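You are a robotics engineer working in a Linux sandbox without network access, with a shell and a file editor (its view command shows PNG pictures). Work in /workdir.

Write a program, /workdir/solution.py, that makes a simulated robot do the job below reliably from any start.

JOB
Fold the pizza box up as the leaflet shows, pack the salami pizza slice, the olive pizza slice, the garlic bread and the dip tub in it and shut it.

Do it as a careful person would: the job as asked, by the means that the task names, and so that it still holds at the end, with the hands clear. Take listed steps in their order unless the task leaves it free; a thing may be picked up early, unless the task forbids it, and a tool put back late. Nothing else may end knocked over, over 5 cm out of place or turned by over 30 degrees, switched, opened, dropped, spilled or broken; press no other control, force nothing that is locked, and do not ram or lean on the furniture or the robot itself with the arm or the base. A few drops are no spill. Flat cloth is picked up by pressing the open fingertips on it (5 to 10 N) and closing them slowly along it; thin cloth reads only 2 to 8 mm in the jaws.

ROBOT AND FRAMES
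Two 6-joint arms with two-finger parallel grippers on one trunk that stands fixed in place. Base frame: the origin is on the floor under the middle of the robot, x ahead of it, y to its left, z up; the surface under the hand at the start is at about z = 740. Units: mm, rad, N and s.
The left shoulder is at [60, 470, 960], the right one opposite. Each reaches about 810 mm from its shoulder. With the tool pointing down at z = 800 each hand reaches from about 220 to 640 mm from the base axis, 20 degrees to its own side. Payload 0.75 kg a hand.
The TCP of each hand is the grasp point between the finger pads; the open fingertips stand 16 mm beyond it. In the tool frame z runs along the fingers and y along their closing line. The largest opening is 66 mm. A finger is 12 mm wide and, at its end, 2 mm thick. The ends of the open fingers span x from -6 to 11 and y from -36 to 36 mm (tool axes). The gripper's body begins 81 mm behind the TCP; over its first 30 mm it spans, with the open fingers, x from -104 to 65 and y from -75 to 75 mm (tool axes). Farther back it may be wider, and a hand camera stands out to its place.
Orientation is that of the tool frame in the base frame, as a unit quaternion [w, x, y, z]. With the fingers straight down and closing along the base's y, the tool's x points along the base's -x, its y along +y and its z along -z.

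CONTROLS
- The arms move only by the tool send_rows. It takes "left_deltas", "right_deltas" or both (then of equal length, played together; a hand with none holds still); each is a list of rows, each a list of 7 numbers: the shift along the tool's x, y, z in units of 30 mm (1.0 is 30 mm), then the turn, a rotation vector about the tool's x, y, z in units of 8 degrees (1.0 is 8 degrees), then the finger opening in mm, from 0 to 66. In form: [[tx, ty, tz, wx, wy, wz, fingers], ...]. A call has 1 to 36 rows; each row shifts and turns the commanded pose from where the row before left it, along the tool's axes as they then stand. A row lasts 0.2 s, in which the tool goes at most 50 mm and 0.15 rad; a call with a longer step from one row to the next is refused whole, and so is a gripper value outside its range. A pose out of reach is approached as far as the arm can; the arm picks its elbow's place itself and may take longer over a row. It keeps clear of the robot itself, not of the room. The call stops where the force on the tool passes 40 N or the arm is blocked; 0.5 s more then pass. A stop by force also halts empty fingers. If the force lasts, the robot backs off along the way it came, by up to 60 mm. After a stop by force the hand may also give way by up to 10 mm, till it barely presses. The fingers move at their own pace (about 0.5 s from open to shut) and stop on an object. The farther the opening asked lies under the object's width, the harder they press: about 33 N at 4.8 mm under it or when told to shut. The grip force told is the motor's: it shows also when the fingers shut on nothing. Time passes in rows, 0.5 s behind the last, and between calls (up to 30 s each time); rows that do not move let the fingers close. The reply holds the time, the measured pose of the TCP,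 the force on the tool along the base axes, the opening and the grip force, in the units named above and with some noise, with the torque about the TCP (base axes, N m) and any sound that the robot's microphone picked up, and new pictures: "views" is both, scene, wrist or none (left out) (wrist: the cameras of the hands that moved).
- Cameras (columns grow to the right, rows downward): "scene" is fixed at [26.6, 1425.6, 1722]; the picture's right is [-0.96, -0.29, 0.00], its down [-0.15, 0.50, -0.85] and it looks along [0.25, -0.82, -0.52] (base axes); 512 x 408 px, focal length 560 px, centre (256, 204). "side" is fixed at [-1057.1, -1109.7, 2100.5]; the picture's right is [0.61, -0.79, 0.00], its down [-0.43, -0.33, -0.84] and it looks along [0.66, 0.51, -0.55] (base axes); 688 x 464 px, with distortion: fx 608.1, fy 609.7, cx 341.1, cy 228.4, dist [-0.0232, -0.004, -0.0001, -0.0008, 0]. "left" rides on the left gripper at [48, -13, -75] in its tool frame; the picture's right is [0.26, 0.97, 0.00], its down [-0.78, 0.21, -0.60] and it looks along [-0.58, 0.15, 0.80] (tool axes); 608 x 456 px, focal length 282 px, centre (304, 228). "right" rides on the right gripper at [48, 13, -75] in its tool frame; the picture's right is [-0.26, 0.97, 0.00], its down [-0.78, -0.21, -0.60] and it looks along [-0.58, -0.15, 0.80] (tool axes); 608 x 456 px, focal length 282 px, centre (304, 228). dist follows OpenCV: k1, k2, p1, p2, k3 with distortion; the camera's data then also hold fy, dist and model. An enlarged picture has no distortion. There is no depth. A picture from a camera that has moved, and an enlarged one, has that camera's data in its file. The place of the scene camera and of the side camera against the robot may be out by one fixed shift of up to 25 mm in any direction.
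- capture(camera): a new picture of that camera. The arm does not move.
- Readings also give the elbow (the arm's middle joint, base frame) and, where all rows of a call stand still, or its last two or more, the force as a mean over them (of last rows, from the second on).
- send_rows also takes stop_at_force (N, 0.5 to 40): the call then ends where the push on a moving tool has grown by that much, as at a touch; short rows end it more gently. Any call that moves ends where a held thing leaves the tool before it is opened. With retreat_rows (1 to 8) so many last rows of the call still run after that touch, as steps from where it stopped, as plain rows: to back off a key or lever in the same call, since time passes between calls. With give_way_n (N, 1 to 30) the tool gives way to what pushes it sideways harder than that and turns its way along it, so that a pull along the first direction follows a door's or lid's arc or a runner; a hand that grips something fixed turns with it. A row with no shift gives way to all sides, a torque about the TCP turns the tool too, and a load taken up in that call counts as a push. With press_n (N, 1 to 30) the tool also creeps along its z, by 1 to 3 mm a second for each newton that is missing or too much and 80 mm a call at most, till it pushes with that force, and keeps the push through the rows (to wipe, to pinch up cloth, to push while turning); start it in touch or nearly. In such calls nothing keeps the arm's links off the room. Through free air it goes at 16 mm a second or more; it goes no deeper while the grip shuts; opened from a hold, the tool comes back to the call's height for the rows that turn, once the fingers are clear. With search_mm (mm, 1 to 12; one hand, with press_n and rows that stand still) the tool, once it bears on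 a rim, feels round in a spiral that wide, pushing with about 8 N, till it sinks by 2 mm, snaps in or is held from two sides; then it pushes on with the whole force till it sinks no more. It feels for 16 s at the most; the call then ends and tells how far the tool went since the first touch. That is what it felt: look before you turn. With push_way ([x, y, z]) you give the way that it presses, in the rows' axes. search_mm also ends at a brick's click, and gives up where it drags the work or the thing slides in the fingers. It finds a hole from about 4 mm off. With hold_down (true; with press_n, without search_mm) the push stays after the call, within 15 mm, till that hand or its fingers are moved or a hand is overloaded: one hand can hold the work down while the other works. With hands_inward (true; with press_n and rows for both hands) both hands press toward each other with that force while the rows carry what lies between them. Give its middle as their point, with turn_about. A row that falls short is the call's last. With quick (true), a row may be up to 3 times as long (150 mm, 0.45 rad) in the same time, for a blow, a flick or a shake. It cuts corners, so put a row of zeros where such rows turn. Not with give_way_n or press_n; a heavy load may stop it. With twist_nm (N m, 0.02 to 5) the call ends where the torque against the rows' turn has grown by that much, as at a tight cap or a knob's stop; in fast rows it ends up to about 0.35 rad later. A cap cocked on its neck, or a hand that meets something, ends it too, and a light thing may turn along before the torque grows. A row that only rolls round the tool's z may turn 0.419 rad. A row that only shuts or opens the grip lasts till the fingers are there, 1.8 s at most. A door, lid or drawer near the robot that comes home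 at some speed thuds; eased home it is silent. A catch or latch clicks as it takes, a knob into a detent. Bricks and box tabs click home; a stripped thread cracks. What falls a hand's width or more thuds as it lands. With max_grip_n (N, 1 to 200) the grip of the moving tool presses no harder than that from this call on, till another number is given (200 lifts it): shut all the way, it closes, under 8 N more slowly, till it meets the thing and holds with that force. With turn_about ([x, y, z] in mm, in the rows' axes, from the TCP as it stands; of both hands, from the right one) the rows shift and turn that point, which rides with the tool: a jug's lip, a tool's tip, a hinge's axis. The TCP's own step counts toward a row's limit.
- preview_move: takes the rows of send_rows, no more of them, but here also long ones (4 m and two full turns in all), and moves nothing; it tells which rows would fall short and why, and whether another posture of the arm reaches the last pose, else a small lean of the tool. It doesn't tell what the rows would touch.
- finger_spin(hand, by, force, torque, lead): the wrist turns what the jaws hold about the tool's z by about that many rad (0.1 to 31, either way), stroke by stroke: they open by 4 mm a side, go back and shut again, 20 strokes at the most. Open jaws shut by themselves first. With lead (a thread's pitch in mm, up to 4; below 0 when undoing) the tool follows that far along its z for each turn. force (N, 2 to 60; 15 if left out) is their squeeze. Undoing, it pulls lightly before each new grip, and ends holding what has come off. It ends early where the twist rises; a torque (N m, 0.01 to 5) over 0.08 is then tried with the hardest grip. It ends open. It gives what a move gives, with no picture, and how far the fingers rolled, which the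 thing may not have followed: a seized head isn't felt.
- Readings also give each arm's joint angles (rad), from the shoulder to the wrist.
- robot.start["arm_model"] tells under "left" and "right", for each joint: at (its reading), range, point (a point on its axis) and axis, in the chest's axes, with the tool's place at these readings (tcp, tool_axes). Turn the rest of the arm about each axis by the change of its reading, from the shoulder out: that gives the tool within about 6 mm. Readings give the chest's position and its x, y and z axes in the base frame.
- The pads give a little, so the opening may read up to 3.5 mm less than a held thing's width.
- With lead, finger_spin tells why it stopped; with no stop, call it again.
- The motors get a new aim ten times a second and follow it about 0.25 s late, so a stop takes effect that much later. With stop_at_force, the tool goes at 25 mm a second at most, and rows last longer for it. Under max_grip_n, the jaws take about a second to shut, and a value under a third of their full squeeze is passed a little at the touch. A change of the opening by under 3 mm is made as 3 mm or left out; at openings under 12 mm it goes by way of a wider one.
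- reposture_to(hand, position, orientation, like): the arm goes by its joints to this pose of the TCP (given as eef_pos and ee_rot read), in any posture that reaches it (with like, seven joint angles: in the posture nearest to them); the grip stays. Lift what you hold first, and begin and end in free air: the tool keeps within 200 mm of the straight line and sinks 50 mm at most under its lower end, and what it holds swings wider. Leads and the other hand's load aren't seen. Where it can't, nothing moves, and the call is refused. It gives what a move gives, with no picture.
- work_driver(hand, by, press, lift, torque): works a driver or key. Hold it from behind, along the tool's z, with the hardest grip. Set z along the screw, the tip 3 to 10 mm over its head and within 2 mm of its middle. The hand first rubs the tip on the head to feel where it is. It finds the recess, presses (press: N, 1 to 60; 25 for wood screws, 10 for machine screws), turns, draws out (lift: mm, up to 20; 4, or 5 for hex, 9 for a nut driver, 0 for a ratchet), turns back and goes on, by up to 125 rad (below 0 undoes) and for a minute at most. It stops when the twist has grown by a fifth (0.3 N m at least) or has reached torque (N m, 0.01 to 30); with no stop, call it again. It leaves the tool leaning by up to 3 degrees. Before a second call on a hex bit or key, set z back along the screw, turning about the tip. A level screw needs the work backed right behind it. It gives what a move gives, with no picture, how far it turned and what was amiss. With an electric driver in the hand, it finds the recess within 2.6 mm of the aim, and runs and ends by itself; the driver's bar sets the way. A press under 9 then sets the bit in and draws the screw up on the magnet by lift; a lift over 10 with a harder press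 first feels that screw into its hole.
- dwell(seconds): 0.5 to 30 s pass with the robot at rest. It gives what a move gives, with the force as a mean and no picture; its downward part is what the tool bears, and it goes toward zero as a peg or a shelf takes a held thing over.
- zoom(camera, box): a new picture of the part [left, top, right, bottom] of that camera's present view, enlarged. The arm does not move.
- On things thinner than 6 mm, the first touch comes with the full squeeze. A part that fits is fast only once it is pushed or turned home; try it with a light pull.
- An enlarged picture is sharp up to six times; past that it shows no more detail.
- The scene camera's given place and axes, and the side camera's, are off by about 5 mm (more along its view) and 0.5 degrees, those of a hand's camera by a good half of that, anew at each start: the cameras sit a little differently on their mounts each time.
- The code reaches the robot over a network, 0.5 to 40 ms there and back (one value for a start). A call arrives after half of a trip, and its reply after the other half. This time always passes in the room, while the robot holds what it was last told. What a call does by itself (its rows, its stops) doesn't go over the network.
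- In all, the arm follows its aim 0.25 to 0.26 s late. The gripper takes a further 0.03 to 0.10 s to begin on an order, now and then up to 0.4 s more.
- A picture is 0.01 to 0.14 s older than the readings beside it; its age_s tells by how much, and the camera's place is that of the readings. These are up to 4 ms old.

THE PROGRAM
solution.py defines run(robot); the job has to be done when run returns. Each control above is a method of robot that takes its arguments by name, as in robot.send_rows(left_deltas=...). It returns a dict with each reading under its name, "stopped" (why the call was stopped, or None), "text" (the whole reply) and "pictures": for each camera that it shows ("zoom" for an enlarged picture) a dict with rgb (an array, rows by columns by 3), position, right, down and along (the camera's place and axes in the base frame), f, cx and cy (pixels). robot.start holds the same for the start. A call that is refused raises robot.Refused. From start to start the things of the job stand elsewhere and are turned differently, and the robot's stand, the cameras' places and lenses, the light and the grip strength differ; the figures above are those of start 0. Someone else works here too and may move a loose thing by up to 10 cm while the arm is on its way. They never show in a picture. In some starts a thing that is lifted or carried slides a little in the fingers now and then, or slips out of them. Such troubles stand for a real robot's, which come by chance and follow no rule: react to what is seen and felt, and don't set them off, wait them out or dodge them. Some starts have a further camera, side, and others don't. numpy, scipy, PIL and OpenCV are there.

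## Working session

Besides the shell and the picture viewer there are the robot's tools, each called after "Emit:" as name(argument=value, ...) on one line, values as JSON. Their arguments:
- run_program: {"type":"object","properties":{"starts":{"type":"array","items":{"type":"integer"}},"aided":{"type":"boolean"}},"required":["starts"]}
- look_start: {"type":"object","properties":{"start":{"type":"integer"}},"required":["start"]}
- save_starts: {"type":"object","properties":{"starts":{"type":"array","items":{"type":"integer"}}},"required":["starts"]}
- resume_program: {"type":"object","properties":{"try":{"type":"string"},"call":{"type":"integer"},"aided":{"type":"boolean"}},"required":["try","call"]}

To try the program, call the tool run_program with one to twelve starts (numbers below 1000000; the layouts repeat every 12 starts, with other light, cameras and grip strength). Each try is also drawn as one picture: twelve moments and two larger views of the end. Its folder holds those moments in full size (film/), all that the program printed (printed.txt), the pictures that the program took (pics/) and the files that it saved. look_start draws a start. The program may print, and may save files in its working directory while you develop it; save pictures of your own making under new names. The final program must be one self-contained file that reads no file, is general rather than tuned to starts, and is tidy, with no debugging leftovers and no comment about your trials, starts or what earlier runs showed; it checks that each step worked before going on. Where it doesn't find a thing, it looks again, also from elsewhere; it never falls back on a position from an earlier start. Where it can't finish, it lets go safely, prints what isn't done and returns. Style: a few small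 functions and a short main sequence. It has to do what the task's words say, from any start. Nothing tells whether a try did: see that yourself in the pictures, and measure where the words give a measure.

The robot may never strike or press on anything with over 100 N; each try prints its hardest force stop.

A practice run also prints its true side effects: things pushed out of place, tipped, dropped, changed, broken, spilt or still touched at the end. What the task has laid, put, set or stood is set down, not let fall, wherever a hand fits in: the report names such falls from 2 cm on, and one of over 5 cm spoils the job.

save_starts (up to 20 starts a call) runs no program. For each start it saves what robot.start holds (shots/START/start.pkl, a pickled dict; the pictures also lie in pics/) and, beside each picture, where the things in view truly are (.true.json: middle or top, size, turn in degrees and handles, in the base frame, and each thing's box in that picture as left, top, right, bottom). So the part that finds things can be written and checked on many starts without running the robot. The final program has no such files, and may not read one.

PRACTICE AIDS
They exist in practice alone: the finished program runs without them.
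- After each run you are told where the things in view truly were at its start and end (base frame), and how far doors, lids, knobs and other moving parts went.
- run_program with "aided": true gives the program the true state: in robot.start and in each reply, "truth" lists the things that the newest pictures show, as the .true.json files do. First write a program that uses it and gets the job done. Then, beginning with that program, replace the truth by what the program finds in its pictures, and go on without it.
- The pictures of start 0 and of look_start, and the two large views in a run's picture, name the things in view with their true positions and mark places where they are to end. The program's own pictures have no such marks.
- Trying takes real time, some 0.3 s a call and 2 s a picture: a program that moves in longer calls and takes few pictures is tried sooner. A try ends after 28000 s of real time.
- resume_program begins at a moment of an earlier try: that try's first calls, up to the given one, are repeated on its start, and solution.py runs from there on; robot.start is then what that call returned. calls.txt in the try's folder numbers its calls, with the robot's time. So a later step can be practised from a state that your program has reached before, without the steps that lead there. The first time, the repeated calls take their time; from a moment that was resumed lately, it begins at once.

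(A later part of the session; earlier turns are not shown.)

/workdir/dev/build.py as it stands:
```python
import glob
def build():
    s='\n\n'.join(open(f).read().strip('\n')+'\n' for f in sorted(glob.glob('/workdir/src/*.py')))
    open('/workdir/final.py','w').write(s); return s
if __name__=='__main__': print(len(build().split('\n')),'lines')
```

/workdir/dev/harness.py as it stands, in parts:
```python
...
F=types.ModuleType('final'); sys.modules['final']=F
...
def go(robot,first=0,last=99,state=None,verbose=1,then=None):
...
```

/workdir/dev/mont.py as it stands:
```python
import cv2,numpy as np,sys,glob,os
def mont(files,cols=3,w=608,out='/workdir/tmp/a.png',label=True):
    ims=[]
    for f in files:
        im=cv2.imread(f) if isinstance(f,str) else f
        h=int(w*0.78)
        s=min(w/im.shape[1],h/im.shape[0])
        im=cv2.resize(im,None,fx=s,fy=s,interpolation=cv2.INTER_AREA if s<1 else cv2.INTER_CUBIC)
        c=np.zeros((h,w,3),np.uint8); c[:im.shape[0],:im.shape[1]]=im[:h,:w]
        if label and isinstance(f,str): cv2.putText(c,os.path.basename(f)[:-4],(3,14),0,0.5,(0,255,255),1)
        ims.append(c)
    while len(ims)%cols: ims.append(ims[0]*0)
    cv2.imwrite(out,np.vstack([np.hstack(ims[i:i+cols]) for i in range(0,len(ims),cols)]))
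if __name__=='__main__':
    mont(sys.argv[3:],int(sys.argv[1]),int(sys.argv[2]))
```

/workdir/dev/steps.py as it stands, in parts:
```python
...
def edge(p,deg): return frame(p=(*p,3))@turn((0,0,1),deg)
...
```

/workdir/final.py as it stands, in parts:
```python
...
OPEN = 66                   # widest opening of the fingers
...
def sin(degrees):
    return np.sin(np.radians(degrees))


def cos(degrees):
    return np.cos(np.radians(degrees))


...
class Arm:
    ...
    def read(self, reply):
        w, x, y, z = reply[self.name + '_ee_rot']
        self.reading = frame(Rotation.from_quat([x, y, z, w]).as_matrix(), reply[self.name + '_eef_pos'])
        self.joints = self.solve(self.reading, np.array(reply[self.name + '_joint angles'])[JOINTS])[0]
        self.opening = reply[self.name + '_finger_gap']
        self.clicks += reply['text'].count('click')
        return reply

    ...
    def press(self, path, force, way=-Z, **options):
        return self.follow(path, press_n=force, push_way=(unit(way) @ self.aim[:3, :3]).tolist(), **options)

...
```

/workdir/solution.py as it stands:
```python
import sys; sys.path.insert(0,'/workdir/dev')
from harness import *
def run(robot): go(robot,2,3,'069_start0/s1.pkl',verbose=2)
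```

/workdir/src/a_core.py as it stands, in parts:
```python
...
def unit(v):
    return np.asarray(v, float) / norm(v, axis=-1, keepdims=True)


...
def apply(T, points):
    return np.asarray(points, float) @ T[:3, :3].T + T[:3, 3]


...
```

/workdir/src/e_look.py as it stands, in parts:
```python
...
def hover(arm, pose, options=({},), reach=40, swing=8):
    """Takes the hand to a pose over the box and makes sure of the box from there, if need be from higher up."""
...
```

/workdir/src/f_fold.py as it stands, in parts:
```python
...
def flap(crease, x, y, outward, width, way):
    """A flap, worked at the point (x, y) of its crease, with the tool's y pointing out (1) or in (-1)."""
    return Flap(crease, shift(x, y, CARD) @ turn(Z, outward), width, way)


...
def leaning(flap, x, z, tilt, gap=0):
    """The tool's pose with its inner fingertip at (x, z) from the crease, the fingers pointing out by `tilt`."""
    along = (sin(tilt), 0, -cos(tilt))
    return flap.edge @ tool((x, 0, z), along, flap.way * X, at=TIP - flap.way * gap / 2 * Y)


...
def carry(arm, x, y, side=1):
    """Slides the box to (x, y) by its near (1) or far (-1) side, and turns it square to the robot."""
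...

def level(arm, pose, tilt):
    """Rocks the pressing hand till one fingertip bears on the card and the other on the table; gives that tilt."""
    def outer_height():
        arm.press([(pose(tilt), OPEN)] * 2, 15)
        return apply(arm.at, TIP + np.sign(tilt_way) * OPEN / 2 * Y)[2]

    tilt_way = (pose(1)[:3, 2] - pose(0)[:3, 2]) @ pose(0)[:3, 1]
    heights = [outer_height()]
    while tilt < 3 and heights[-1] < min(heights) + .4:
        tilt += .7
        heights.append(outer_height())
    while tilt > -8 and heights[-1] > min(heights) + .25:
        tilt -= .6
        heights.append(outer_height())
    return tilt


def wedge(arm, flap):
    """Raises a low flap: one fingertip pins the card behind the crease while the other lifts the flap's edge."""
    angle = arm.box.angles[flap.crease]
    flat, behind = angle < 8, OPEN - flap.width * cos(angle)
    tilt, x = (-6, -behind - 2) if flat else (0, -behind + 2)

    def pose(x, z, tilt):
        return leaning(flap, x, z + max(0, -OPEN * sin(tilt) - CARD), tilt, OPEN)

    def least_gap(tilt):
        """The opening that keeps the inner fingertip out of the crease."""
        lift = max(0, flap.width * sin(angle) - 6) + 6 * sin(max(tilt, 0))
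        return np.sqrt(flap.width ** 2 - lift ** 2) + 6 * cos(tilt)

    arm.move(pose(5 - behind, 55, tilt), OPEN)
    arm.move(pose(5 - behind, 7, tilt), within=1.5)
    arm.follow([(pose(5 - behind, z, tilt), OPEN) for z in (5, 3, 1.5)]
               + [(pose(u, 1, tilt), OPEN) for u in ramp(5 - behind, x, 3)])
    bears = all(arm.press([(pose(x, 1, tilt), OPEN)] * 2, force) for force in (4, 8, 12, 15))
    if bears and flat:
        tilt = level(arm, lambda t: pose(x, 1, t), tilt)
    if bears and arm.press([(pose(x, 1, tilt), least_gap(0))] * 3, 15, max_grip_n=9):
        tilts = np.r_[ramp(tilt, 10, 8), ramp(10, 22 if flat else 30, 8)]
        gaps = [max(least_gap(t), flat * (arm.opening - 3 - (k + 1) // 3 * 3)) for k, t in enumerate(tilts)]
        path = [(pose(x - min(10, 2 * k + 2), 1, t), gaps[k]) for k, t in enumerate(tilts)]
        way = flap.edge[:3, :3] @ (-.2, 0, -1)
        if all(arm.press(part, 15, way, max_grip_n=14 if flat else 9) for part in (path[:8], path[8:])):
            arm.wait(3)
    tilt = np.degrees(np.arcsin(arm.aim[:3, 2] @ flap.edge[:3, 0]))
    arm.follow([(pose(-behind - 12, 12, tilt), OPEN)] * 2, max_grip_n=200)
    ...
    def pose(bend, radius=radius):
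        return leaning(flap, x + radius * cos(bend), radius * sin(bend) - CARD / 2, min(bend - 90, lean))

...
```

```bash
cd /workdir; ls runs/048_start11; cat runs/048_start11/solution.py 2>/dev/null; grep -n "flick" -r runs/04*/printed.txt | head -20; cat runs/039*/printed.txt | tail -20; cat runs/040*/printed.txt | tail -20
```

```text
a.pkl
calls.txt
e.pkl
film
film.png
printed.txt
solution.py
import sys,time; sys.path.insert(0,'/workdir/dev')
from steps import *
FR=['front','top','inner']
def run(robot):
    s=J=Job(robot,'047_start11/a.pkl'); J.look()
    s.carry(356,-178)
    s.hold('left',(-65,-190),(0,.9,-1),(1,0,0),12)
    for sv in (1,-1): s.ear('right',1,sv,-sv,150)
    s.rise('left'); s.hold('left',(30,-190),(0,.9,-1),(1,0,0),12)
    for sv in (1,-1): s.ear('right',-1,sv,-sv,150)
    s.rise('left'); s.save('e')
    s.go('left',tool((0,-330,160),(0,.3,-1),(0,-1,0)))
    s.go('right',tool((0,-150,100),(0,0,-1),(0,-1,0)),66)
    for i in range(4):
        th=s.ang['top']+s.ang['inner']
        if th>24: break
        s.stroke('right','top',edge((0,-149.6),-90),1,54.4,th,40,G0=52 if th<10 else 50); s.rep('flick',names=FR)
    s.carry(385,-75)
    s.hold('right',(0,0),(0,-.8,-1),(0,-1,0),14); s.rep('hold'); s.save('a')
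runs/041_start11/printed.txt:2:flick [   1 -177   66] g 66 F 14 front=-0 top=15 inner=-1 [ 361 -197] 180 
runs/041_start11/printed.txt:4:flick [   4 -177   65] g 66 F 12 front=-0 top=18 inner=-1 [ 361 -203] 179 
runs/041_start11/printed.txt:6:flick [  -2 -175   61] g 66 F 12 front=-0 top=27 inner=-1 [ 360 -209] 180 
runs/041_start11/printed.txt:8:flick [   3 -172   66] g 66 F 8 front=-0 top=27 inner=0 [ 361 -214] 179 
runs/048_start11/printed.txt:8:flick [   1 -178   68] g 66 F 14 front=-0 top=16 inner=-1 [ 364 -190] 180 
runs/048_start11/printed.txt:10:flick [   0 -176   65] g 66 F 12 front=-0 top=25 inner=-1 [ 363 -197] 180 
[93.  9. 35.  0.] [  -3 -198   10] g 0 F 19 ns=83 nfe=85 front=-0 fs=80 top=6 inner=22 ffe=84 [387 -74] 180 
[88. 24. 35.  0.] [  -3 -192   24] g 0 F 8 ns=83 nfe=85 front=4 fs=80 top=11 inner=28 ffe=84 [387 -74] 180 
[76. 42. 35.  0.] [  -4 -180   41] g 0 F 10 ns=83 nfe=85 front=11 fs=80 top=15 inner=35 ffe=84 [387 -74] 180 
[53. 63. 35. 20.] [  -3 -168   55] g 19 F 11 ns=83 nfe=85 front=26 fs=80 top=19 inner=39 ffe=84 [388 -74] 180 
[18. 76. 35. 45.] [  -3 -141   65] g 44 F 16 ns=83 nfe=85 front=53 fs=80 top=19 inner=40 ffe=84 [388 -74] 180 
[-13.  66.  35.  48.] [  -4 -108   58] g 48 F 15 ns=83 nfe=86 front=72 fs=80 top=22 inner=50 ffe=85 [388 -73] 180 
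[-30.5  51.5  31.   41. ] [ -5 -87  49] g 42 F 17 ns=83 nfe=92 front=91 fs=80 top=21 inner=56 ffe=93 [388 -73] 180 
[-30.   32.5  18.   33. ] [ -8 -88  45] g 34 F 34 ns=82 nfe=121 front=93 fs=80 top=22 inner=68 ffe=108 [388 -73] 180 
[-18.5  20.5  10.   20. ] [ -9 -88  47] g 32 F 36 ns=82 nfe=117 front=93 fs=80 top=17 inner=76 ffe=107 [388 -74] 180 
[-9. 15.  0. 12.] [-10 -88  50] g 30 F 36 ns=82 nfe=114 front=93 fs=81 top=16 inner=80 ffe=107 [388 -74] 180 
shut [-10 -89  48] g 30 F 31 ns=84 nfe=112 front=92 fs=83 top=15 inner=85 ffe=105 [388 -74] 180 
== saved a at call 413
   >> ["left hand out of reach, approached as far as the arm can: row 1 (row 1: the arm can't take that pose from this posture; short by 0.0 mm and 0.07 rad)"]
free [  -2 -101   75] g 30 F 18 ns=83 nfe=87 front=76 fs=81 top=12 inner=61 ffe=87 [388 -73] 180 
[93.  9. 35.  0.] [  -4 -198   11] g 0 F 20 ns=83 nfe=85 front=-0 fs=80 top=6 inner=22 ffe=84 [387 -74] 180 
[88. 24. 35.  0.] [  -4 -192   25] g 0 F 8 ns=83 nfe=85 front=4 fs=80 top=11 inner=27 ffe=84 [387 -74] 180 
[76. 42. 35.  0.] [  -4 -180   42] g 0 F 10 ns=83 nfe=85 front=12 fs=80 top=15 inner=33 ffe=84 [387 -74] 180 
[53. 63. 35. 20.] [  -2 -168   56] g 20 F 11 ns=83 nfe=85 front=25 fs=80 top=19 inner=40 ffe=84 [388 -74] 180 
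[18. 76. 35. 45.] [  -3 -141   66] g 45 F 15 ns=83 nfe=85 front=51 fs=80 top=20 inner=42 ffe=84 [388 -74] 180 
[-11.  66.  35.  50.] [  -2 -111   58] g 51 F 15 ns=83 nfe=86 front=69 fs=80 top=22 inner=53 ffe=85 [388 -73] 180 
[-20.  56.  30.  48.] [  -3 -102   50] g 48 F 16 ns=83 nfe=86 front=72 fs=80 top=23 inner=66 ffe=86 [388 -73] 180 
[-23.  46.  25.  42.] [ -4 -97  45] g 43 F 17 ns=83 nfe=87 front=75 fs=80 top=23 inner=78 ffe=86 [388 -73] 180 
[-23.  34.  20.  35.] [ -5 -91  41] g 38 F 19 ns=83 nfe=89 front=85 fs=82 top=20 inner=83 ffe=96 [388 -73] 180 
[-17.  21.  10.  24.] [ -7 -93  35] g 26 F 18 ns=84 nfe=91 front=91 fs=84 top=21 inner=108 ffe=91 [388 -73] 180 
[-9. 15.  0. 12.] [ -9 -95  34] g 21 F 25 ns=85 nfe=91 front=91 fs=85 top=26 inner=113 ffe=91 [388 -73] 180 
shut [ -9 -96  34] g 19 F 22 ns=85 nfe=91 front=90 fs=85 top=26 inner=118 ffe=91 [388 -73] 180 
== saved a at call 412
free [  -1 -101   72] g 30 F 7 ns=83 nfe=86 front=52 fs=81 top=13 inner=74 ffe=85 [388 -73] 180 
```

```bash
cd /workdir; python3 - <<'E'
import re
s=open('src/f_fold.py').read()
s=s.replace("""    tilt, x = (-6, -behind - 2) if flat else (0, -behind + 2)
""","""    tilt, x = (-6, -behind - 2) if flat else (0, -behind + 2)
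    keep = min(6, OPEN - 9 - flap.width)
""")
s=s.replace("""        lift = max(0, flap.width * sin(angle) - 6) + 6 * sin(max(tilt, 0))
        return np.sqrt(flap.width ** 2 - lift ** 2) + 6 * cos(tilt)""","""        lift = max(0, flap.width * sin(angle) - 6) + keep * sin(max(tilt, 0))
        return np.sqrt(flap.width ** 2 - lift ** 2) + keep * cos(tilt)""")
open('src/f_fold.py','w').write(s)
E
cat > solution.py <<'E'
import sys; sys.path.insert(0,'/workdir/dev')
from harness import *
def then(left,right):
    F.carry(right,365,-178)
    for i in range(3):
        F.hover(right,F.leaning(F.WALL_TOP,-25,100,0),options=[{'wall top':a} for a in F.ANY_ANGLE])
        if right.box.angles['wall top']>=24: break
        F.wedge(right,F.WALL_TOP)
def run(robot): go(robot,9,3,'071_start0/s2.pkl',verbose=3,then=then)
E
```

```text
(no output)
```

Emit:
resume_program(try="071_start0", call=429, aided=true)

```text
start 0: the program ran to its end; ended at 784 s after 74 calls; force stops 0; side effects: none; picture: runs/072_start0/film.png
truly, at the start (base frame, mm): pizza box middle [426.0, -43.0, 741.0], turned -160.0 degrees; salami pizza slice middle [577.0, 375.0, 762.0], turned -150.0 degrees; pizza box inside top [427.0, -45.0, 743.0], turned -160.0 degrees; olive pizza slice middle [501.0, 317.0, 762.0], turned 25.0 degrees; garlic bread middle [415.0, 284.0, 761.0], turned 123.0 degrees; dip tub middle [346.0, 249.0, 763.0], turned 117.0 degrees; pizza board middle [472.0, 312.0, 746.0], turned 117.0 degrees; pizza box inner wall middle [364.0, 126.0, 741.0], turned to 0.0 degrees (shut 90.0, open 0.0); pizza box right front ear middle [269.0, 35.0, 741.0], turned to -0.0 degrees (shut 90.0, open 0.0); pizza box right side middle [313.0, -85.0, 741.0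], turned to 0.0 degrees (shut 90.0, open 0.0); pizza box wall top middle [373.0, 100.0, 741.0], turned to 0.0 degrees (shut 90.0, open 0.0); pizza box front wall middle [383.0, 75.0, 741.0], turned to -0.0 degrees (shut 90.0, open 0.0); pizza box left front ear middle [495.0, 118.0, 741.0], turned to -0.0 degrees (shut 90.0, open 0.0); pizza box right back ear middle [357.0, -203.0, 741.0], turned to 0.0 degrees (shut 90.0, open 0.0); pizza box back wall middle [470.0, -162.0, 741.0], turned to -0.0 degrees (shut 90.0, open 0.0); pizza box left side middle [540.0, -2.0, 741.0], turned to 0.0 degrees (shut 90.0, open 0.0)
truly, at the end (base frame, mm): pizza box middle [349.0, -193.0, 742.0], turned -179.0 degrees; salami pizza slice middle [577.0, 375.0, 762.0], turned -150.0 degrees; pizza box inside top [349.0, -195.0, 743.0], turned -179.0 degrees; olive pizza slice middle [501.0, 317.0, 762.0], turned 25.0 degrees; garlic bread middle [415.0, 284.0, 761.0], turned 123.0 degrees; dip tub middle [346.0, 249.0, 763.0], turned 117.0 degrees; pizza box inner wall middle [344.0, -13.0, 746.0], turned to -1.0 degrees (shut 90.0, open 0.0); pizza box wall top middle [345.0, -40.0, 742.0], turned to 10.1 degrees (shut 90.0, open 0.0); pizza box front wall middle [346.0, -67.0, 742.0], turned to -0.0 degrees (shut 90.0, open 0.0); pizza box left front ear middle [416.0, -91.0, 768.0], turned to 85.1 degrees (shut 90.0, open 0.0); pizza box right front ear middle [277.0, -94.0, 768.0], turned to 85.0 degrees (shut 90.0, open 0.0); pizza box left side middle [448.0, -191.0, 766.0], turned to 84.1 degrees (shut 90.0, open 0.0); pizza box right side middle [250.0, -195.0, 766.0], turned to 86.0 degrees (shut 90.0, open 0.0); pizza box left back ear middle [423.0, -292.0, 768.0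], turned to 85.0 degrees (shut 90.0, open 0.0); pizza box right back ear middle [280.0, -296.0, 767.0], turned to 83.9 degrees (shut 90.0, open 0.0); pizza board middle [472.0, 312.0, 746.0], turned 117.0 degrees
truly, parts that move: pizza box inner wall turns from 90 (shut) to 0 (open) degrees: 0 at the start, -1.2 to 13.6 on the way, -1 at the end; pizza box right front ear turns from 90 (shut) to 0 (open) degrees: -0 at the start, -8.2 to 148 on the way, 85 at the end; pizza box right side turns from 90 (shut) to 0 (open) degrees: 0 at the start, 0 to 90.9 on the way, 86 at the end; pizza box wall top turns from 90 (shut) to 0 (open) degrees: 0 at the start, -0.1 to 27.5 on the way, 10.1 at the end; pizza box front wall turns from 90 (shut) to 0 (open) degrees: -0 at the start, -3.2 to 1.2 on the way, -0 at the end; pizza box left front ear turns from 90 (shut) to 0 (open) degrees: -0 at the start, -7.5 to 148.1 on the way, 85.1 at the end; pizza box right back ear turns from 90 (shut) to 0 (open) degrees: 0 at the start, -10.6 to 146 on the way, 83.9 at the end; pizza box back wall turns from 90 (shut) to 0 (open) degrees: -0 at the start, -1.7 to 0.7 on the way, -0 at the end
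[wt=-1/-0 e-2,-1,-0 h79-0] 
we <-0 g66/0 t-5.9 -11,3.8 o-3.0><-0 g65/0 t-5.7 -10,3.4 o-3.0><-0 g66/0 t-4.7 -7,2.1 o-3.2><-0 g64/0 t-4.5 -5,1.8 o-3.3><-0 g64/0 t-4.5 -5,1.8 o-3.3><-0 g64/0 t-4.0 -4,1.2 o-3.3><-0 g64/0 t-3.2 -5,0.2 o-3.4><1 g66/0 t-2.3 -5,-0.4 o-3.1><1 g66/1 t-1.6 -5,-0.4 o-2.3><1 g66/0 t-1.9 -5,-0.3 o-2.4><1 g66/0 t-2.3 -5,-0.4 o-3.1><1 g66/0 t-2.6 -5,-0.3 o-3.3><1 g58/7 t-2.8 -5,-0.3 o-3.2><11 g57/3 t13.3 -5,-0.0 o13.2><20 g57/0 t25.2 -4,0.6 o24.7>[wt=3/4 e-1,-0,-0 h73-0] 
we <4 g66/0 t-5.8 -11,3.5 o-3.2><4 g65/0 t-5.5 -10,3.0 o-3.1><4 g64/0 t-5.0 -8,2.7 o-2.9><4 g64/0 t-4.8 -7,2.3 o-3.0><4 g64/0 t-4.8 -7,2.3 o-3.0><4 g63/0 t-4.3 -6,1.4 o-3.4><4 g64/0 t-3.3 -7,0.3 o-3.4><4 g64/0 t-2.8 -7,-0.1 o-3.2><4 g66/0 t-2.0 -7,-0.4 o-2.7><4 g66/0 t-2.0 -7,-0.3 o-2.6><4 g66/1 t-2.6 -7,-0.4 o-3.4><4 g60/9 t-2.7 -7,-0.2 o-3.0><14 g59/6 t13.2 -7,0.0 o13.5><23 g58/2 t25.1 -6,0.5 o25.2>[wt=6/7 e-1,-0,-0 h70-0] 
we <7 g66/0 t-5.6 -12,3.5 o-2.9><7 g65/0 t-5.3 -10,3.0 o-3.1><7 g65/0 t-4.8 -8,2.3 o-3.1><7 g64/0 t-4.8 -8,2.1 o-3.3><7 g64/0 t-4.7 -8,2.0 o-3.2><7 g63/0 t-4.2 -7,1.5 o-3.2><7 g64/0 t-3.4 -8,0.8 o-3.0><7 g64/0 t-2.8 -7,0.1 o-3.0><7 g66/0 t-2.0 -8,-0.3 o-2.6><7 g66/0 t-2.1 -8,-0.1 o-2.6><7 g66/0 t-2.6 -8,-0.1 o-3.0><7 g65/0 t-2.7 -8,-0.0 o-3.1><7 g60/8 t-2.8 -6,-0.2 o-3.1><18 g58/3 t13.2 -6,0.1 o13.5><27 g57/0 t25.1 -6,0.6 o24.8>70s
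```

```bash
cd /workdir; cat runs/069_start0/printed.txt; cat runs/062_start11/printed.txt | cut -c1-250
```

```text
[e1,0,1 h104-3] [e1,-0,1 h109-8] [e3,-3,0 h219-0] [e1,-4,0 h200-7] [e0,-0,-1 h89-0] [e1,-0,1 h116-1] [e3,-4,0 h244-6] [e3,-3,-0 h216-8] [e0,-0,-0 h105-1] [e1,0,1 h107-3] [e2,-4,0 h232-14] [e3,-3,-0 h217-10] [e1,1,1 h112-1] [e1,-0,0 h104-5] [fs=1/0 e1,-1,-0 h97-0] 
we <0 g58/6 t-2.5 -11,0.2 o-2.3><19 g57/10 t13.1 -11,0.7 o13.6><34 g56/6 t25.1 -10,1.0 o24.6>[fs=14/14 e0,-1,-0 h99-1] 
we <14 g62/9 t1.3 -16,0.3 o1.7><30 g60/8 t12.6 -16,0.4 o13.7><53 g55/4 t32.4 -13,1.4 o30.8>[fs=27/27 e-0,-0,0 h114-0] 
we <27 g60/6 t1.6 -19,0.0 o1.6><43 g58/6 t12.4 -18,0.4 o12.9><70 g49/0 t32.6 -15,1.4 o28.0>[fs=38/37 e0,0,0 h96-0] [e0,0,0 h143-2] [e1,-0,1 h144-4] [e2,-3,0 h267-27] [e3,-3,0 h263-5] [e1,0,1 h143-3] [e1,-1,0 h141-3] [e0,-0,0 h92-0] 
we <38 g60/6 t1.3 -24,0.1 o1.4><61 g52/6 t11.8 -24,0.3 o11.1><85 g46/0 t31.9 -23,1.1 o25.7>[fs=44/43 e-0,-1,0 h99-0] 
we <59 g48/5 t1.7 -25,0.0 o1.4><73 g46/1 t12.7 -25,0.4 o10.4><94 g41/0 t32.5 -24,1.3 o23.4>[fs=52/52 e1,0,-0 h97-0] 
ov <52 g20/0 t-0.9 9,25.0 o24.7><141 g3/33 t58.1 -27,21.4 o23.8>[fs=84/84 e0,-0,0 h71-11] [e1,-1,-0 h81-10] [e1,-1,0 h75-10] [ns=0/0 e0,-0,0 h91-4] 
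we <0 g65/6 t-6.5 -17,-0.2 o-7.5><22 g63/12 t9.3 -16,-0.1 o10.0><37 g57/9 t21.8 -12,0.5 o21.9>[ns=15/16 e1,-1,1 h143-7] 
we <16 g63/10 t-0.4 -17,-0.2 o-0.6><30 g61/8 t9.5 -17,0.1 o10.2><57 g55/6 t29.8 -15,1.3 o28.4>[ns=29/29 e0,1,1 h111-5] [e1,-1,0 h84-10] [e1,-0,0 h83-10] [e1,-0,0 h93-1] 
we <29 g61/6 t-0.3 -20,-0.0 o-0.3><46 g57/8 t10.1 -20,0.2 o10.2><75 g49/0 t29.4 -19,1.0 o25.1>[ns=41/40 e1,-1,0 h113-3] 
we <58 g49/4 t-1.2 -26,-0.1 o-1.1><70 g47/0 t9.5 -25,0.1 o7.8><92 g43/0 t29.7 -25,0.9 o22.2> >>322 ['stopped in row 2 (right hand): the force on the tool passed its limit '] [ns=51/51 e0,-0,1 h114-1] [e0,-0,0 h86-11] [e1,-0,0 h86-10] [e0,0,0 h98-2] 
ov <51 g17/0 t0.3 17,30.5 o30.6><139 g2/32 t56.0 -32,28.0 o29.8>[ns=81/82 e-0,-0,0 h85-18] 
ov <82 g20/0 t-0.1 -3,30.6 o30.6><143 g2/33 t57.1 -25,18.4 o20.4>[ns=88/86 e0,2,1 h78-16] 
== s1 @357 (352,-142,182) nfe=-7 ns=86 ffe=-8 nbe=-8 fs=84 fbe=-8
539s
   up-1.1 dn-2.3 [0 g66/8 t-2.3 -24 F21] [20 g64/11 t9.8 -24 F28] [10 g48/0 t21.4 -21 F15]
near wing [113 230  73] g 66 F 16 nw=10 [397  23] 180 
   [10 g64/8 t-0.2 -23 F22] [26 g62/7 t9.7 -23 F27] [57 g54/7 t29.8 -21 F24]
near wing [123 228  75] g 66 F 15 nw=25 [415  29] 182 
carried [99 23 84] g 40 F 7  [391  11] 180 
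   [25 g64/8 t-0.3 -28 F21] [43 g60/8 t9.7 -27 F24] [75 g46/3 t29.6 -21 F16]
near wing [110 226  77] g 66 F 15 nw=41 [404  14] 181 
   [68 g44/6 t-1.3 -32 F23] [83 g41/0 t9.3 -31 F25] [104 g37/0 t29.4 -30 F24]
near wing [102 230  69] g 66 F 15 nw=58 [414  19] 182 
carried [101  23  82] g 40 F 8  [392  12] 180 
  pinch [103 227  28] g 6 F 7 nw=72 [387  11] 179 
   !! close right 4 ('rail', 'lid')
  top [ 71 227  18] g 2 F 22 nw=148 [378  15] 180 
crease [ 95 228  87] g 36 F 9 nw=86 [378  15] 180 
== saved b at call 554
   up-3.2 dn-8.6 [1 g47/1 t-4.9 -3 F20] [1 g44/0 t14.1 -1 F26] [1 g43/0 t25.9 1 F25]
far wing [-120  251   44] g 66 F 9 fw=1 [364  17] 178 
carried [98 21 82] g 40 F 8  [394  10] 180 
   up-3.2 dn-6.2 [1 g49/4 t-3.2 -7 F24] [1 g45/0 t13.6 -6 F24] [1 g44/0 t25.8 -5 F23]
far wing [-118  245   47] g 66 F 8 fw=1 [383  12] 178 
   up-3.2 dn-5.0 [1 g58/8 t-2.7 -20 F20] [25 g56/12 t13.6 -19 F19] [11 g44/0 t25.5 -4 F19]
far wing [-120  249   52] g 66 F 10 fw=11 [372  16] 176 
carried [98 22 82] g 40 F 8  [394  11] 180 
   [12 g61/7 t1.6 -22 F19] [29 g59/7 t12.9 -22 F22] [48 g47/2 t33.0 -9 F12]
far wing [-114  252   51] g 66 F 8 fw=25 [384  14] 178 
   [25 g60/8 t1.5 -25 F19] [45 g57/8 t12.9 -24 F19] [76 g46/4 t32.7 -19 F13]
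far wing [-107  251   59] g 66 F 9 fw=41 [377  16] 176 
carried [96 23 83] g 40 F 8  [392  11] 180 
   [56 g44/5 t2.4 -22 F24] [69 g43/6 t13.8 -21 F21] [90 g39/0 t34.0 -19 F18]
far wing [-99 252  43] g 66 F 6 fw=50 [386  14] 179 
  pinch [-98 252  23] g 6 F 6 fw=75 [394  13] 179 
   !! close right 4 ('rail', 'lid')
  top [-77 249  17] g 2 F 9 fw=145 [403  13] 178 
crease [-91 251  80] g 36 F 8 fw=85 [402  12] 179 
== saved c at call 695
   up-1.1 dn-2.3 [0 g60/8 t-2.5 -22 F20] [19 g59/11 t9.7 -21 F25] [10 g44/0 t22.1 -4 F18]
   >> ['stopped in row 2 (right hand): the force on the tool passed its limit at 40 N (the readings are from after the stop); the commanded pose is now the measured one']
flap [  8 375  81] g 66 F 15 flap=11 [403  39] 180 
carried [97 20 83] g 40 F 8  [395  -1] 181 
   [11 g62/7 t-0.3 -24 F23] [28 g60/8 t10.1 -23 F29] [56 g50/5 t30.1 -18 F20]
flap [ -1 370  76] g 66 F 15 flap=24 [399  20] 180 
   [24 g60/8 t-0.1 -26 F19] [42 g57/8 t9.9 -26 F25] [75 g45/2 t30.2 -22 F20]
flap [  2 361  73] g 66 F 15 flap=41 [403  35] 180 
carried [97 23 82] g 40 F 8  [393   2] 181 
   [67 g44/5 t-0.3 -31 F23] [81 g40/0 t9.7 -31 F25] [99 g40/0 t30.5 -31 F25]
   >> ['stopped in row 2 (right hand): the force on the tool passed its limit at 40 N (the readings are from after the stop); the commanded pose is now the measured one']
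flap [  7 341  82] g 66 F 16 flap=55 [394   5] 182 
  pinch [  1 351  30] g 5 F 6 flap=74 [395  -4] 182 
   !! close right 2 ('rail', 'lid')
  top [  1 317  17] g 2 F 25 flap=151 [397 -14] 182 
crease [  2 342  86] g 36 F 10 flap=88 [394 -15] 182 
== saved d at call 785
```

```bash
cd /workdir; python3 - <<'E'
s=open('src/f_fold.py').read()
s=s.replace("""def level(arm, pose, tilt):""","""def level(arm, pose, tilt, down):""")
s=s.replace("arm.press([(pose(tilt), OPEN)] * 2, 15)","arm.press([(pose(tilt), OPEN)] * 2, 15, down)")
s=s.replace("flat, behind = angle < 8,","flat, behind = angle < 6,")
s=s.replace("""    keep = min(6, OPEN - 9 - flap.width)
""","""    keep = min(6, OPEN - 9 - flap.width)
    shoulder = apply(inv(arm.box.pose @ flap.edge), arm.pivots[1])
    down = flap.edge[:3, :3] @ (.35 * min(unit(shoulder[:2])[0], 0), 0, -1)     # a pressing arm tends to stretch
""")
s=s.replace("arm.press([(pose(x, 1, tilt), OPEN)] * 2, force) for","arm.press([(pose(x, 1, tilt), OPEN)] * 2, force, down) for")
s=s.replace("level(arm, lambda t: pose(x, 1, t), tilt)","level(arm, lambda t: pose(x, 1, t), tilt, down)")
s=s.replace("least_gap(0))] * 3, 15, max_grip_n=9)","least_gap(0))] * 3, 15, down, max_grip_n=9)")
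open('src/f_fold.py','w').write(s)
E
cat > solution.py <<'E'
import sys; sys.path.insert(0,'/workdir/dev')
from harness import *
def run(robot): go(robot,3,5,'071_start0/s2.pkl',verbose=2)
E
```

```text
(no output)
```

Emit:
resume_program(try="071_start0", call=429, aided=true)

```text
start 0: the program ran to its end; ended at 1791 s after 628 calls; force stops 0; side effects: none; picture: runs/073_start0/film.png
truly, at the start (base frame, mm): pizza box middle [426.0, -43.0, 741.0], turned -160.0 degrees; salami pizza slice middle [577.0, 375.0, 762.0], turned -150.0 degrees; pizza box inside top [427.0, -45.0, 743.0], turned -160.0 degrees; olive pizza slice middle [501.0, 317.0, 762.0], turned 25.0 degrees; garlic bread middle [415.0, 284.0, 761.0], turned 123.0 degrees; dip tub middle [346.0, 249.0, 763.0], turned 117.0 degrees; pizza board middle [472.0, 312.0, 746.0], turned 117.0 degrees; pizza box inner wall middle [364.0, 126.0, 741.0], turned to 0.0 degrees (shut 90.0, open 0.0); pizza box right front ear middle [269.0, 35.0, 741.0], turned to -0.0 degrees (shut 90.0, open 0.0); pizza box right side middle [313.0, -85.0, 741.0], turned to 0.0 degrees (shut 90.0, open 0.0); pizza box wall top middle [373.0, 100.0, 741.0], turned to 0.0 degrees (shut 90.0, open 0.0); pizza box front wall middle [383.0, 75.0, 741.0], turned to -0.0 degrees (shut 90.0, open 0.0); pizza box left front ear middle [495.0, 118.0, 741.0], turned to -0.0 degrees (shut 90.0, open 0.0); pizza box right back ear middle [357.0, -203.0, 741.0], turned to 0.0 degrees (shut 90.0, open 0.0); pizza box back wall middle [470.0, -162.0, 741.0], turned to -0.0 degrees (shut 90.0, open 0.0); pizza box left side middle [540.0, -2.0, 741.0], turned to 0.0 degrees (shut 90.0, open 0.0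)
truly, at the end (base frame, mm): pizza box middle [370.0, 30.0, 741.0], turned -179.0 degrees; salami pizza slice middle [577.0, 375.0, 762.0], turned -150.0 degrees; pizza box inside top [370.0, 28.0, 743.0], turned -179.0 degrees; olive pizza slice middle [501.0, 317.0, 762.0], turned 25.0 degrees; garlic bread middle [415.0, 284.0, 761.0], turned 123.0 degrees; dip tub middle [346.0, 249.0, 763.0], turned 117.0 degrees; pizza box wall top middle [369.0, 129.0, 790.0], turned to 81.1 degrees (shut 90.0, open 0.0); pizza box left side middle [467.0, 31.0, 766.0], turned to 88.7 degrees (shut 90.0, open 0.0); pizza box inner wall middle [369.0, 125.0, 767.0], turned to 98.0 degrees (shut 90.0, open 0.0); pizza box front wall middle [369.0, 132.0, 766.0], turned to 89.5 degrees (shut 90.0, open 0.0); pizza box left front ear middle [436.0, 129.0, 766.0], turned to 89.6 degrees (shut 90.0, open 0.0); pizza box right side middle [273.0, 29.0, 766.0], turned to 89.1 degrees (shut 90.0, open 0.0); pizza box left back ear middle [441.0, -69.0, 766.0], turned to 85.3 degrees (shut 90.0, open 0.0); pizza box right front ear middle [301.0, 128.0, 766.0], turned to 89.6 degrees (shut 90.0, open 0.0); pizza box back wall middle [371.0, -92.0, 754.0], turned to 30.2 degrees (shut 90.0, open 0.0); pizza box right back ear middle [301.0, -72.0, 766.0], turned to 84.3 degrees (shut 90.0, open 0.0)
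truly, parts that move: pizza box inner wall turns from 90 (shut) to 0 (open) degrees: 0 at the start, -1.4 to 106.7 on the way, 98 at the end; pizza box right front ear turns from 90 (shut) to 0 (open) degrees: -0 at the start, -0 to 90.5 on the way, 89.6 at the end; pizza box right side turns from 90 (shut) to 0 (open) degrees: 0 at the start, 0 to 90.1 on the way, 89.1 at the end; pizza box wall top turns from 90 (shut) to 0 (open) degrees: 0 at the start, 0 to 97.9 on the way, 81.1 at the end; pizza box front wall turns from 90 (shut) to 0 (open) degrees: -0 at the start, -0.2 to 90.5 on the way, 89.5 at the end; pizza box left front ear turns from 90 (shut) to 0 (open) degrees: -0 at the start, -0 to 91.2 on the way, 89.6 at the end; pizza box right back ear turns from 90 (shut) to 0 (open) degrees: 0 at the start, 0 to 84.3 on the way, 84.3 at the end; pizza box back wall turns from 90 (shut) to 0 (open) degrees: -0 at the start, -2.5 to 86.6 on the way, 30.2 at the end
we <49 g55/5 t-1.0 -30,0.1 o-0.9><77 g44/0 t9.1 -29,0.1 o7.0><99 g40/0 t29.1 -29,0.6 o20.2> NOFIT@689 [nw=55/55 e-1,-1,-0 h288-0]  NOFIT@693 [e-1,-0,0 h76-5]  NOFIT@705 [e-0,-1,-0 h280-0]  NOFIT@709 
ov <55 g16/0 t-0.1 9,23.6 o23.6><148 g2/33 t54.9 -25,15.9 o17.4> NOFIT@719 [nw=99/86 e-0,-1,-0 h322-2]  NOFIT@723 [e-1,-0,0 h80-2]  NOFIT@733 [fw=1/1 e-1,-1,-0 h353-1]  NOFIT@737 
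we <1 g60/7 t-2.4 -21,0.3 o-2.2><26 g58/11 t13.8 -20,0.6 o14.3><14 g46/0 t25.1 -11,1.2 o20.5> NOFIT@761 [fw=52/14 e-0,-2,-0 h401-1]  NOFIT@765 [e-0,-0,-0 h75-4]  NOFIT@776 [e-1,-1,-0 h363-1]  NOFIT@780 
ov <14 g9/0 t-0.8 12,19.9 o19.7><14 g0/26 t55.5 -2,11.9 o11.9> NOFIT@790 [fw=16/14 e-0,-1,-0 h368-1]  NOFIT@794 
we <15 g62/8 t2.1 -23,0.1 o2.4><33 g60/6 t13.1 -23,0.3 o13.9><62 g50/6 t32.8 -18,2.0 o29.0> NOFIT@810 [fw=29/28 e-0,-1,-0 h337-0]  NOFIT@814 [e-1,-0,0 h81-3]  NOFIT@824 [e-0,-2,-0 h369-1]  NOFIT@828 
we <29 g62/8 t2.0 -27,0.2 o2.4><49 g57/7 t13.2 -27,0.6 o13.6><81 g45/6 t32.7 -24,1.9 o26.2> NOFIT@844 [fw=37/43 e-1,-1,-0 h337-0]  NOFIT@848 
we <46 g56/6 t1.6 -31,0.0 o1.6><78 g43/3 t11.9 -30,0.3 o9.1><98 g40/0 t31.9 -29,1.1 o22.2> NOFIT@864 [fw=52/54 e-1,-1,-0 h362-0]  NOFIT@868 [e-1,-0,0 h78-6]  NOFIT@878 [e-1,-2,-0 h360-1]  NOFIT@882 
ov <57 g9/17 t-0.6 13,22.3 o22.2><110 g8/18 t57.0 -10,25.5 o32.5> NOFIT@892 [fw=62/64 e-0,-1,-0 h371-4]  NOFIT@896 
ov <64 g16/0 t-1.0 3,18.5 o18.3><144 g2/33 t55.5 -19,12.8 o14.3> NOFIT@906 [fw=85/84 e-0,-0,-0 h348-4]  NOFIT@910 [e-1,-0,0 h78-2] [lf=1/1 e0,-2,-0 h60-4] 
we <0 g66/9 t-2.3 -28,-0.1 o-2.7><21 g63/12 t10.0 -26,0.2 o11.2><11 g49/0 t21.9 -18,1.1 o19.2>[lf=13/11 e0,-2,0 h89-0] 
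we <11 g63/9 t0.0 -26,-0.1 o-0.1><27 g62/8 t10.0 -25,0.1 o10.8><52 g49/2 t30.3 -15,2.1 o26.7>[lf=20/25 e1,-2,0 h87-0] [e-1,-1,0 h73-11] [e2,-2,0 h92-0] 
we <25 g62/7 t-0.3 -28,-0.1 o-0.4><43 g58/5 t10.0 -27,0.3 o10.4><78 g46/3 t29.7 -25,1.5 o24.2>[lf=41/42 e-0,-2,0 h58-0] 
we <69 g43/5 t-0.6 -32,0.0 o-0.4><82 g41/0 t9.9 -32,0.2 o7.2><104 g37/0 t29.9 -32,1.0 o19.4>[lf=57/58 e-0,-2,-0 h56-0] 
ov <58 g20/0 t0.2 5,22.2 o22.3><150 g2/33 t55.8 -27,14.0 o15.7>[lf=87/87 e0,-2,-0 h68-0] [e-1,-1,0 h83-0] [e-0,-3,-2 h89-6] [lf=87/87 e0,-2,0 h69-0] [lf=100/100 e-1,-2,-0 h61-0] 
== s4 @1040 (371,29,180) iw=98 nfe=90 ns=89 wt=81 fro=90 ffe=90 nbe=83 fs=89 nw=86 fbe=84 fw=84 lf=100
 NOFIT@1042 [e-1,-1,-1 h321-0]  NOFIT@1046 
lift_back@1054  (372,27,180) 30 -1 
== s5 @1057 (370,30,181) iw=98 nfe=90 ns=89 wt=81 fro=90 ffe=90 nbe=84 bac=30 fs=89 nw=86 fbe=85 fw=84 lf=100
865s
```

```bash
cd /workdir; head -c 4500 runs/073_start0/printed.txt; ls runs/073_start0 | head -20; cat dev/dbg.py
```

```text
[wt=-1/-0 e-2,-1,-0 h79-0] 
we <1 g63/6 t-2.5 -10,-0.2 o-3.0><11 g62/13 t13.9 -9,0.0 o14.9><22 g60/7 t25.5 -9,0.5 o26.4>[wt=8/7 e-0,0,0 h80-0] 
we <7 g64/8 t1.8 -10,-0.4 o1.6><15 g63/5 t13.4 -10,0.2 o14.7><31 g58/5 t33.4 -7,1.0 o33.0>[wt=12/12 e-0,-0,0 h81-1] 
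we <12 g62/9 t2.0 -9,-0.4 o1.8><21 g60/9 t13.5 -9,-0.1 o14.0><37 g57/2 t33.1 -7,0.5 o31.6>[wt=16/16 e-0,0,0 h83-0] [e1,1,0 h85-0] [e-1,-1,0 h92-0] 
we <16 g63/8 t2.0 -11,-0.3 o1.9><26 g62/8 t13.5 -11,0.1 o14.6><44 g57/2 t33.4 -9,1.0 o32.3>[wt=20/21 e-1,-1,0 h82-0] 
we <21 g61/7 t1.6 -11,-0.2 o1.4><31 g60/7 t12.9 -11,-0.0 o13.3><50 g55/0 t33.1 -10,0.9 o31.1>[wt=25/25 e-0,-0,0 h64-0] [e0,0,0 h93-0] [e-1,-1,0 h74-0] [e-0,-1,-1 h78-0] 
roll_over@551 True (375,-59,180) 90 97 59 90 90 90 90  >>558 ['heard: click, click'] 
click_home@565 True (377,-62,182) 90 81 98 89 89 90 90 
== s3 @567 (377,-62,182) iw=98 nfe=90 ns=89 wt=81 fro=90 ffe=90 nbe=84 fs=89 fbe=85
[e0,-0,1 h80-15]  NOFIT@577 [nw=-1/0 e0,-2,-1 h319-1]  NOFIT@581 
we <-0 g66/9 t-2.7 -25,-0.4 o-3.5><20 g64/11 t9.7 -25,0.1 o10.9><4 g49/0 t21.1 -24,0.5 o18.1>[nw=17/4 e1,0,1 h264-85] 
we <4 g63/9 t-0.2 -22,-0.2 o-0.3><20 g62/6 t9.8 -23,-0.1 o10.5><5 g46/0 t29.2 -22,0.9 o23.5>[nw=15/5 e0,-1,1 h284-82] 
we <5 g65/8 t-0.4 -25,-0.1 o-0.6><21 g64/10 t9.5 -24,0.4 o10.9><52 g55/5 t29.5 -20,1.5 o28.5>[nw=24/22 e1,-2,1 h254-88] [e-1,-0,0 h76-6]  NOFIT@649 [e-1,-1,-0 h288-0]  NOFIT@653 
we <21 g65/9 t-0.6 -27,-0.1 o-0.8><40 g62/8 t9.3 -27,-0.1 o10.0><70 g48/3 t29.4 -20,1.1 o24.6> NOFIT@669 [nw=33/34 e-0,-1,-0 h311-0]  NOFIT@673 
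we <49 g55/5 t-1.0 -30,0.1 o-0.9><77 g44/0 t9.1 -29,0.1 o7.0><99 g40/0 t29.1 -29,0.6 o20.2> NOFIT@689 [nw=55/55 e-1,-1,-0 h288-0]  NOFIT@693 [e-1,-0,0 h76-5]  NOFIT@705 [e-0,-1,-0 h280-0]  NOFIT@709 
ov <55 g16/0 t-0.1 9,23.6 o23.6><148 g2/33 t54.9 -25,15.9 o17.4> NOFIT@719 [nw=99/86 e-0,-1,-0 h322-2]  NOFIT@723 [e-1,-0,0 h80-2]  NOFIT@733 [fw=1/1 e-1,-1,-0 h353-1]  NOFIT@737 
we <1 g60/7 t-2.4 -21,0.3 o-2.2><26 g58/11 t13.8 -20,0.6 o14.3><14 g46/0 t25.1 -11,1.2 o20.5> NOFIT@761 [fw=52/14 e-0,-2,-0 h401-1]  NOFIT@765 [e-0,-0,-0 h75-4]  NOFIT@776 [e-1,-1,-0 h363-1]  NOFIT@780 
ov <14 g9/0 t-0.8 12,19.9 o19.7><14 g0/26 t55.5 -2,11.9 o11.9> NOFIT@790 [fw=16/14 e-0,-1,-0 h368-1]  NOFIT@794 
we <15 g62/8 t2.1 -23,0.1 o2.4><33 g60/6 t13.1 -23,0.3 o13.9><62 g50/6 t32.8 -18,2.0 o29.0> NOFIT@810 [fw=29/28 e-0,-1,-0 h337-0]  NOFIT@814 [e-1,-0,0 h81-3]  NOFIT@824 [e-0,-2,-0 h369-1]  NOFIT@828 
we <29 g62/8 t2.0 -27,0.2 o2.4><49 g57/7 t13.2 -27,0.6 o13.6><81 g45/6 t32.7 -24,1.9 o26.2> NOFIT@844 [fw=37/43 e-1,-1,-0 h337-0]  NOFIT@848 
we <46 g56/6 t1.6 -31,0.0 o1.6><78 g43/3 t11.9 -30,0.3 o9.1><98 g40/0 t31.9 -29,1.1 o22.2> NOFIT@864 [fw=52/54 e-1,-1,-0 h362-0]  NOFIT@868 [e-1,-0,0 h78-6]  NOFIT@878 [e-1,-2,-0 h360-1]  NOFIT@882 
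ov <57 g9/17 t-0.6 13,22.3 o22.2><110 g8/18 t57.0 -10,25.5 o32.5> NOFIT@892 [fw=62/64 e-0,-1,-0 h371-4]  NOFIT@896 
ov <64 g16/0 t-1.0 3,18.5 o18.3><144 g2/33 t55.5 -19,12.8 o14.3> NOFIT@906 [fw=85/84 e-0,-0,-0 h348-4]  NOFIT@910 [e-1,-0,0 h78-2] [lf=1/1 e0,-2,-0 h60-4] 
we <0 g66/9 t-2.3 -28,-0.1 o-2.7><21 g63/12 t10.0 -26,0.2 o11.2><11 g49/0 t21.9 -18,1.1 o19.2>[lf=13/11 e0,-2,0 h89-0] 
we <11 g63/9 t0.0 -26,-0.1 o-0.1><27 g62/8 t10.0 -25,0.1 o10.8><52 g49/2 t30.3 -15,2.1 o26.7>[lf=20/25 e1,-2,0 h87-0] [e-1,-1,0 h73-11] [e2,-2,0 h92-0] 
we <25 g62/7 t-0.3 -28,-0.1 o-0.4><43 g58/5 t10.0 -27,0.3 o10.4><78 g46/3 t29.7 -25,1.5 o24.2>[lf=41/42 e-0,-2,0 h58-0] 
we <69 g43/5 t-0.6 -32,0.0 o-0.4><82 g41/0 t9.9 -32,0.2 o7.2><104 g37/0 t29.9 -32,1.0 o19.4>[lf=57/58 e-0,-2,-0 h56-0] 
ov <58 g20/0 t0.2 5,22.2 o22.3><150 g2/33 t55.8 -27,14.0 o15.7>[lf=87/87 e0,-2,-0 h68-0] [e-1,-1,0 h83-0] [e-0,-3,-2 h89-6] [lf=87/87 e0,-2,0 h69-0] [lf=100/100 e-1,-2,-0 h61-0] 
== s4 @1040 (371,29,180) iw=98 nfe=90 ns=89 wt=81 fro=90 ffe=90 nbe=83 fs=89 nw=86 fbe=84 fw=84 lf=100
 NOFIT@1042 [e-1,-1,-1 h321-0]  NOFIT@1046 
lift_back@1054  (372,27,180) 30 -1 
== s5 @1057 (370,30,181) iw=98 nfe=90 ns=89 wt=81 fro=90 ffe=90 nbe=84 bac=30 fs=89 nw=86 fbe=85 fw=84 lf=100
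865s
calls.txt
film
film.png
final_used.py
log.pkl
pics
printed.txt
s3.pkl
s4.pkl
s5.pkl
solution.py
"""python3 dev/dbg.py run [calls...|none|all] : re-fits logged looks and draws them"""
import sys,glob,json,cv2; sys.path.insert(0,'/workdir/dev')
from harness import *
from mont import mont
def entries(run):
    L=pickle.load(open(f'/workdir/runs/{run}/log.pkl','rb'))
    fs=sorted(f for f in glob.glob(f'/workdir/runs/{run}/pics/*.png') if f.endswith(('left.png','right.png')) and not f.split('/')[-1].startswith('000'))
    info=[(f,json.load(open(f[:-4]+'.json'))) for f in fs]
    for e in L:
        n=e.get('shot')
        f,j=min(info,key=lambda x:np.abs(np.array(x[1]['position'])-e['pos']).sum()+1e-3*abs(info.index(x)-n)) if 'pos' in e else info[[id(x) for x in L].index(id(e))-len(L)]
        e['file']=f; e['pic']=dict(rgb=cv2.imread(f)[...,::-1],f=j['f'],cx=j['cx'],cy=j['cy'])
    return L
def draw(e,fit):
    v=F.View(e['pic'],e['camera']); im=e['pic']['rgb'][...,::-1].copy()
    for B,A,col in [(e['guess'],e['options'][0],(255,0,0))]+([(fit.box,fit.angles,(0,0,255))] if fit else []):
        P,_,_=F.silhouette(v,B,A)
        for p in v.project(F.apply(F.inv(v.camera)@B,P)): cv2.circle(im,(int(p[0]+.5),int(p[1]+.5)),1,col,-1)
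    cv2.putText(im,f"{e['call']} "+(f'{fit.hits}-{fit.misses}' if fit else 'none'),(5,440),0,.8,(0,255,255),2)
    return im
def refit(e,loose=False):
    v=F.View(e['pic'],e['camera']); best=[]; r0=F.refine
    def r(*a): best.append(r0(*a)); return best[-1]
    F.refine=r; f=F.locate(v,e['guess'],e['options'],*e['a'],**e['k']); F.refine=r0
    return f or (max(best,key=lambda f:f.hits-2*f.misses) if loose else None)
if __name__=='__main__':
    L=entries(sys.argv[1]); a=sys.argv[2:]
    sel=[e for e in L if a==['all'] or (a==['none'] and e['fit'] is None) or str(e['call']) in a]
    mont([draw(e,refit(e,True)) for e in sel],min(len(sel),3 if len(sel)<7 else 4),608 if len(sel)<5 else 400)
```

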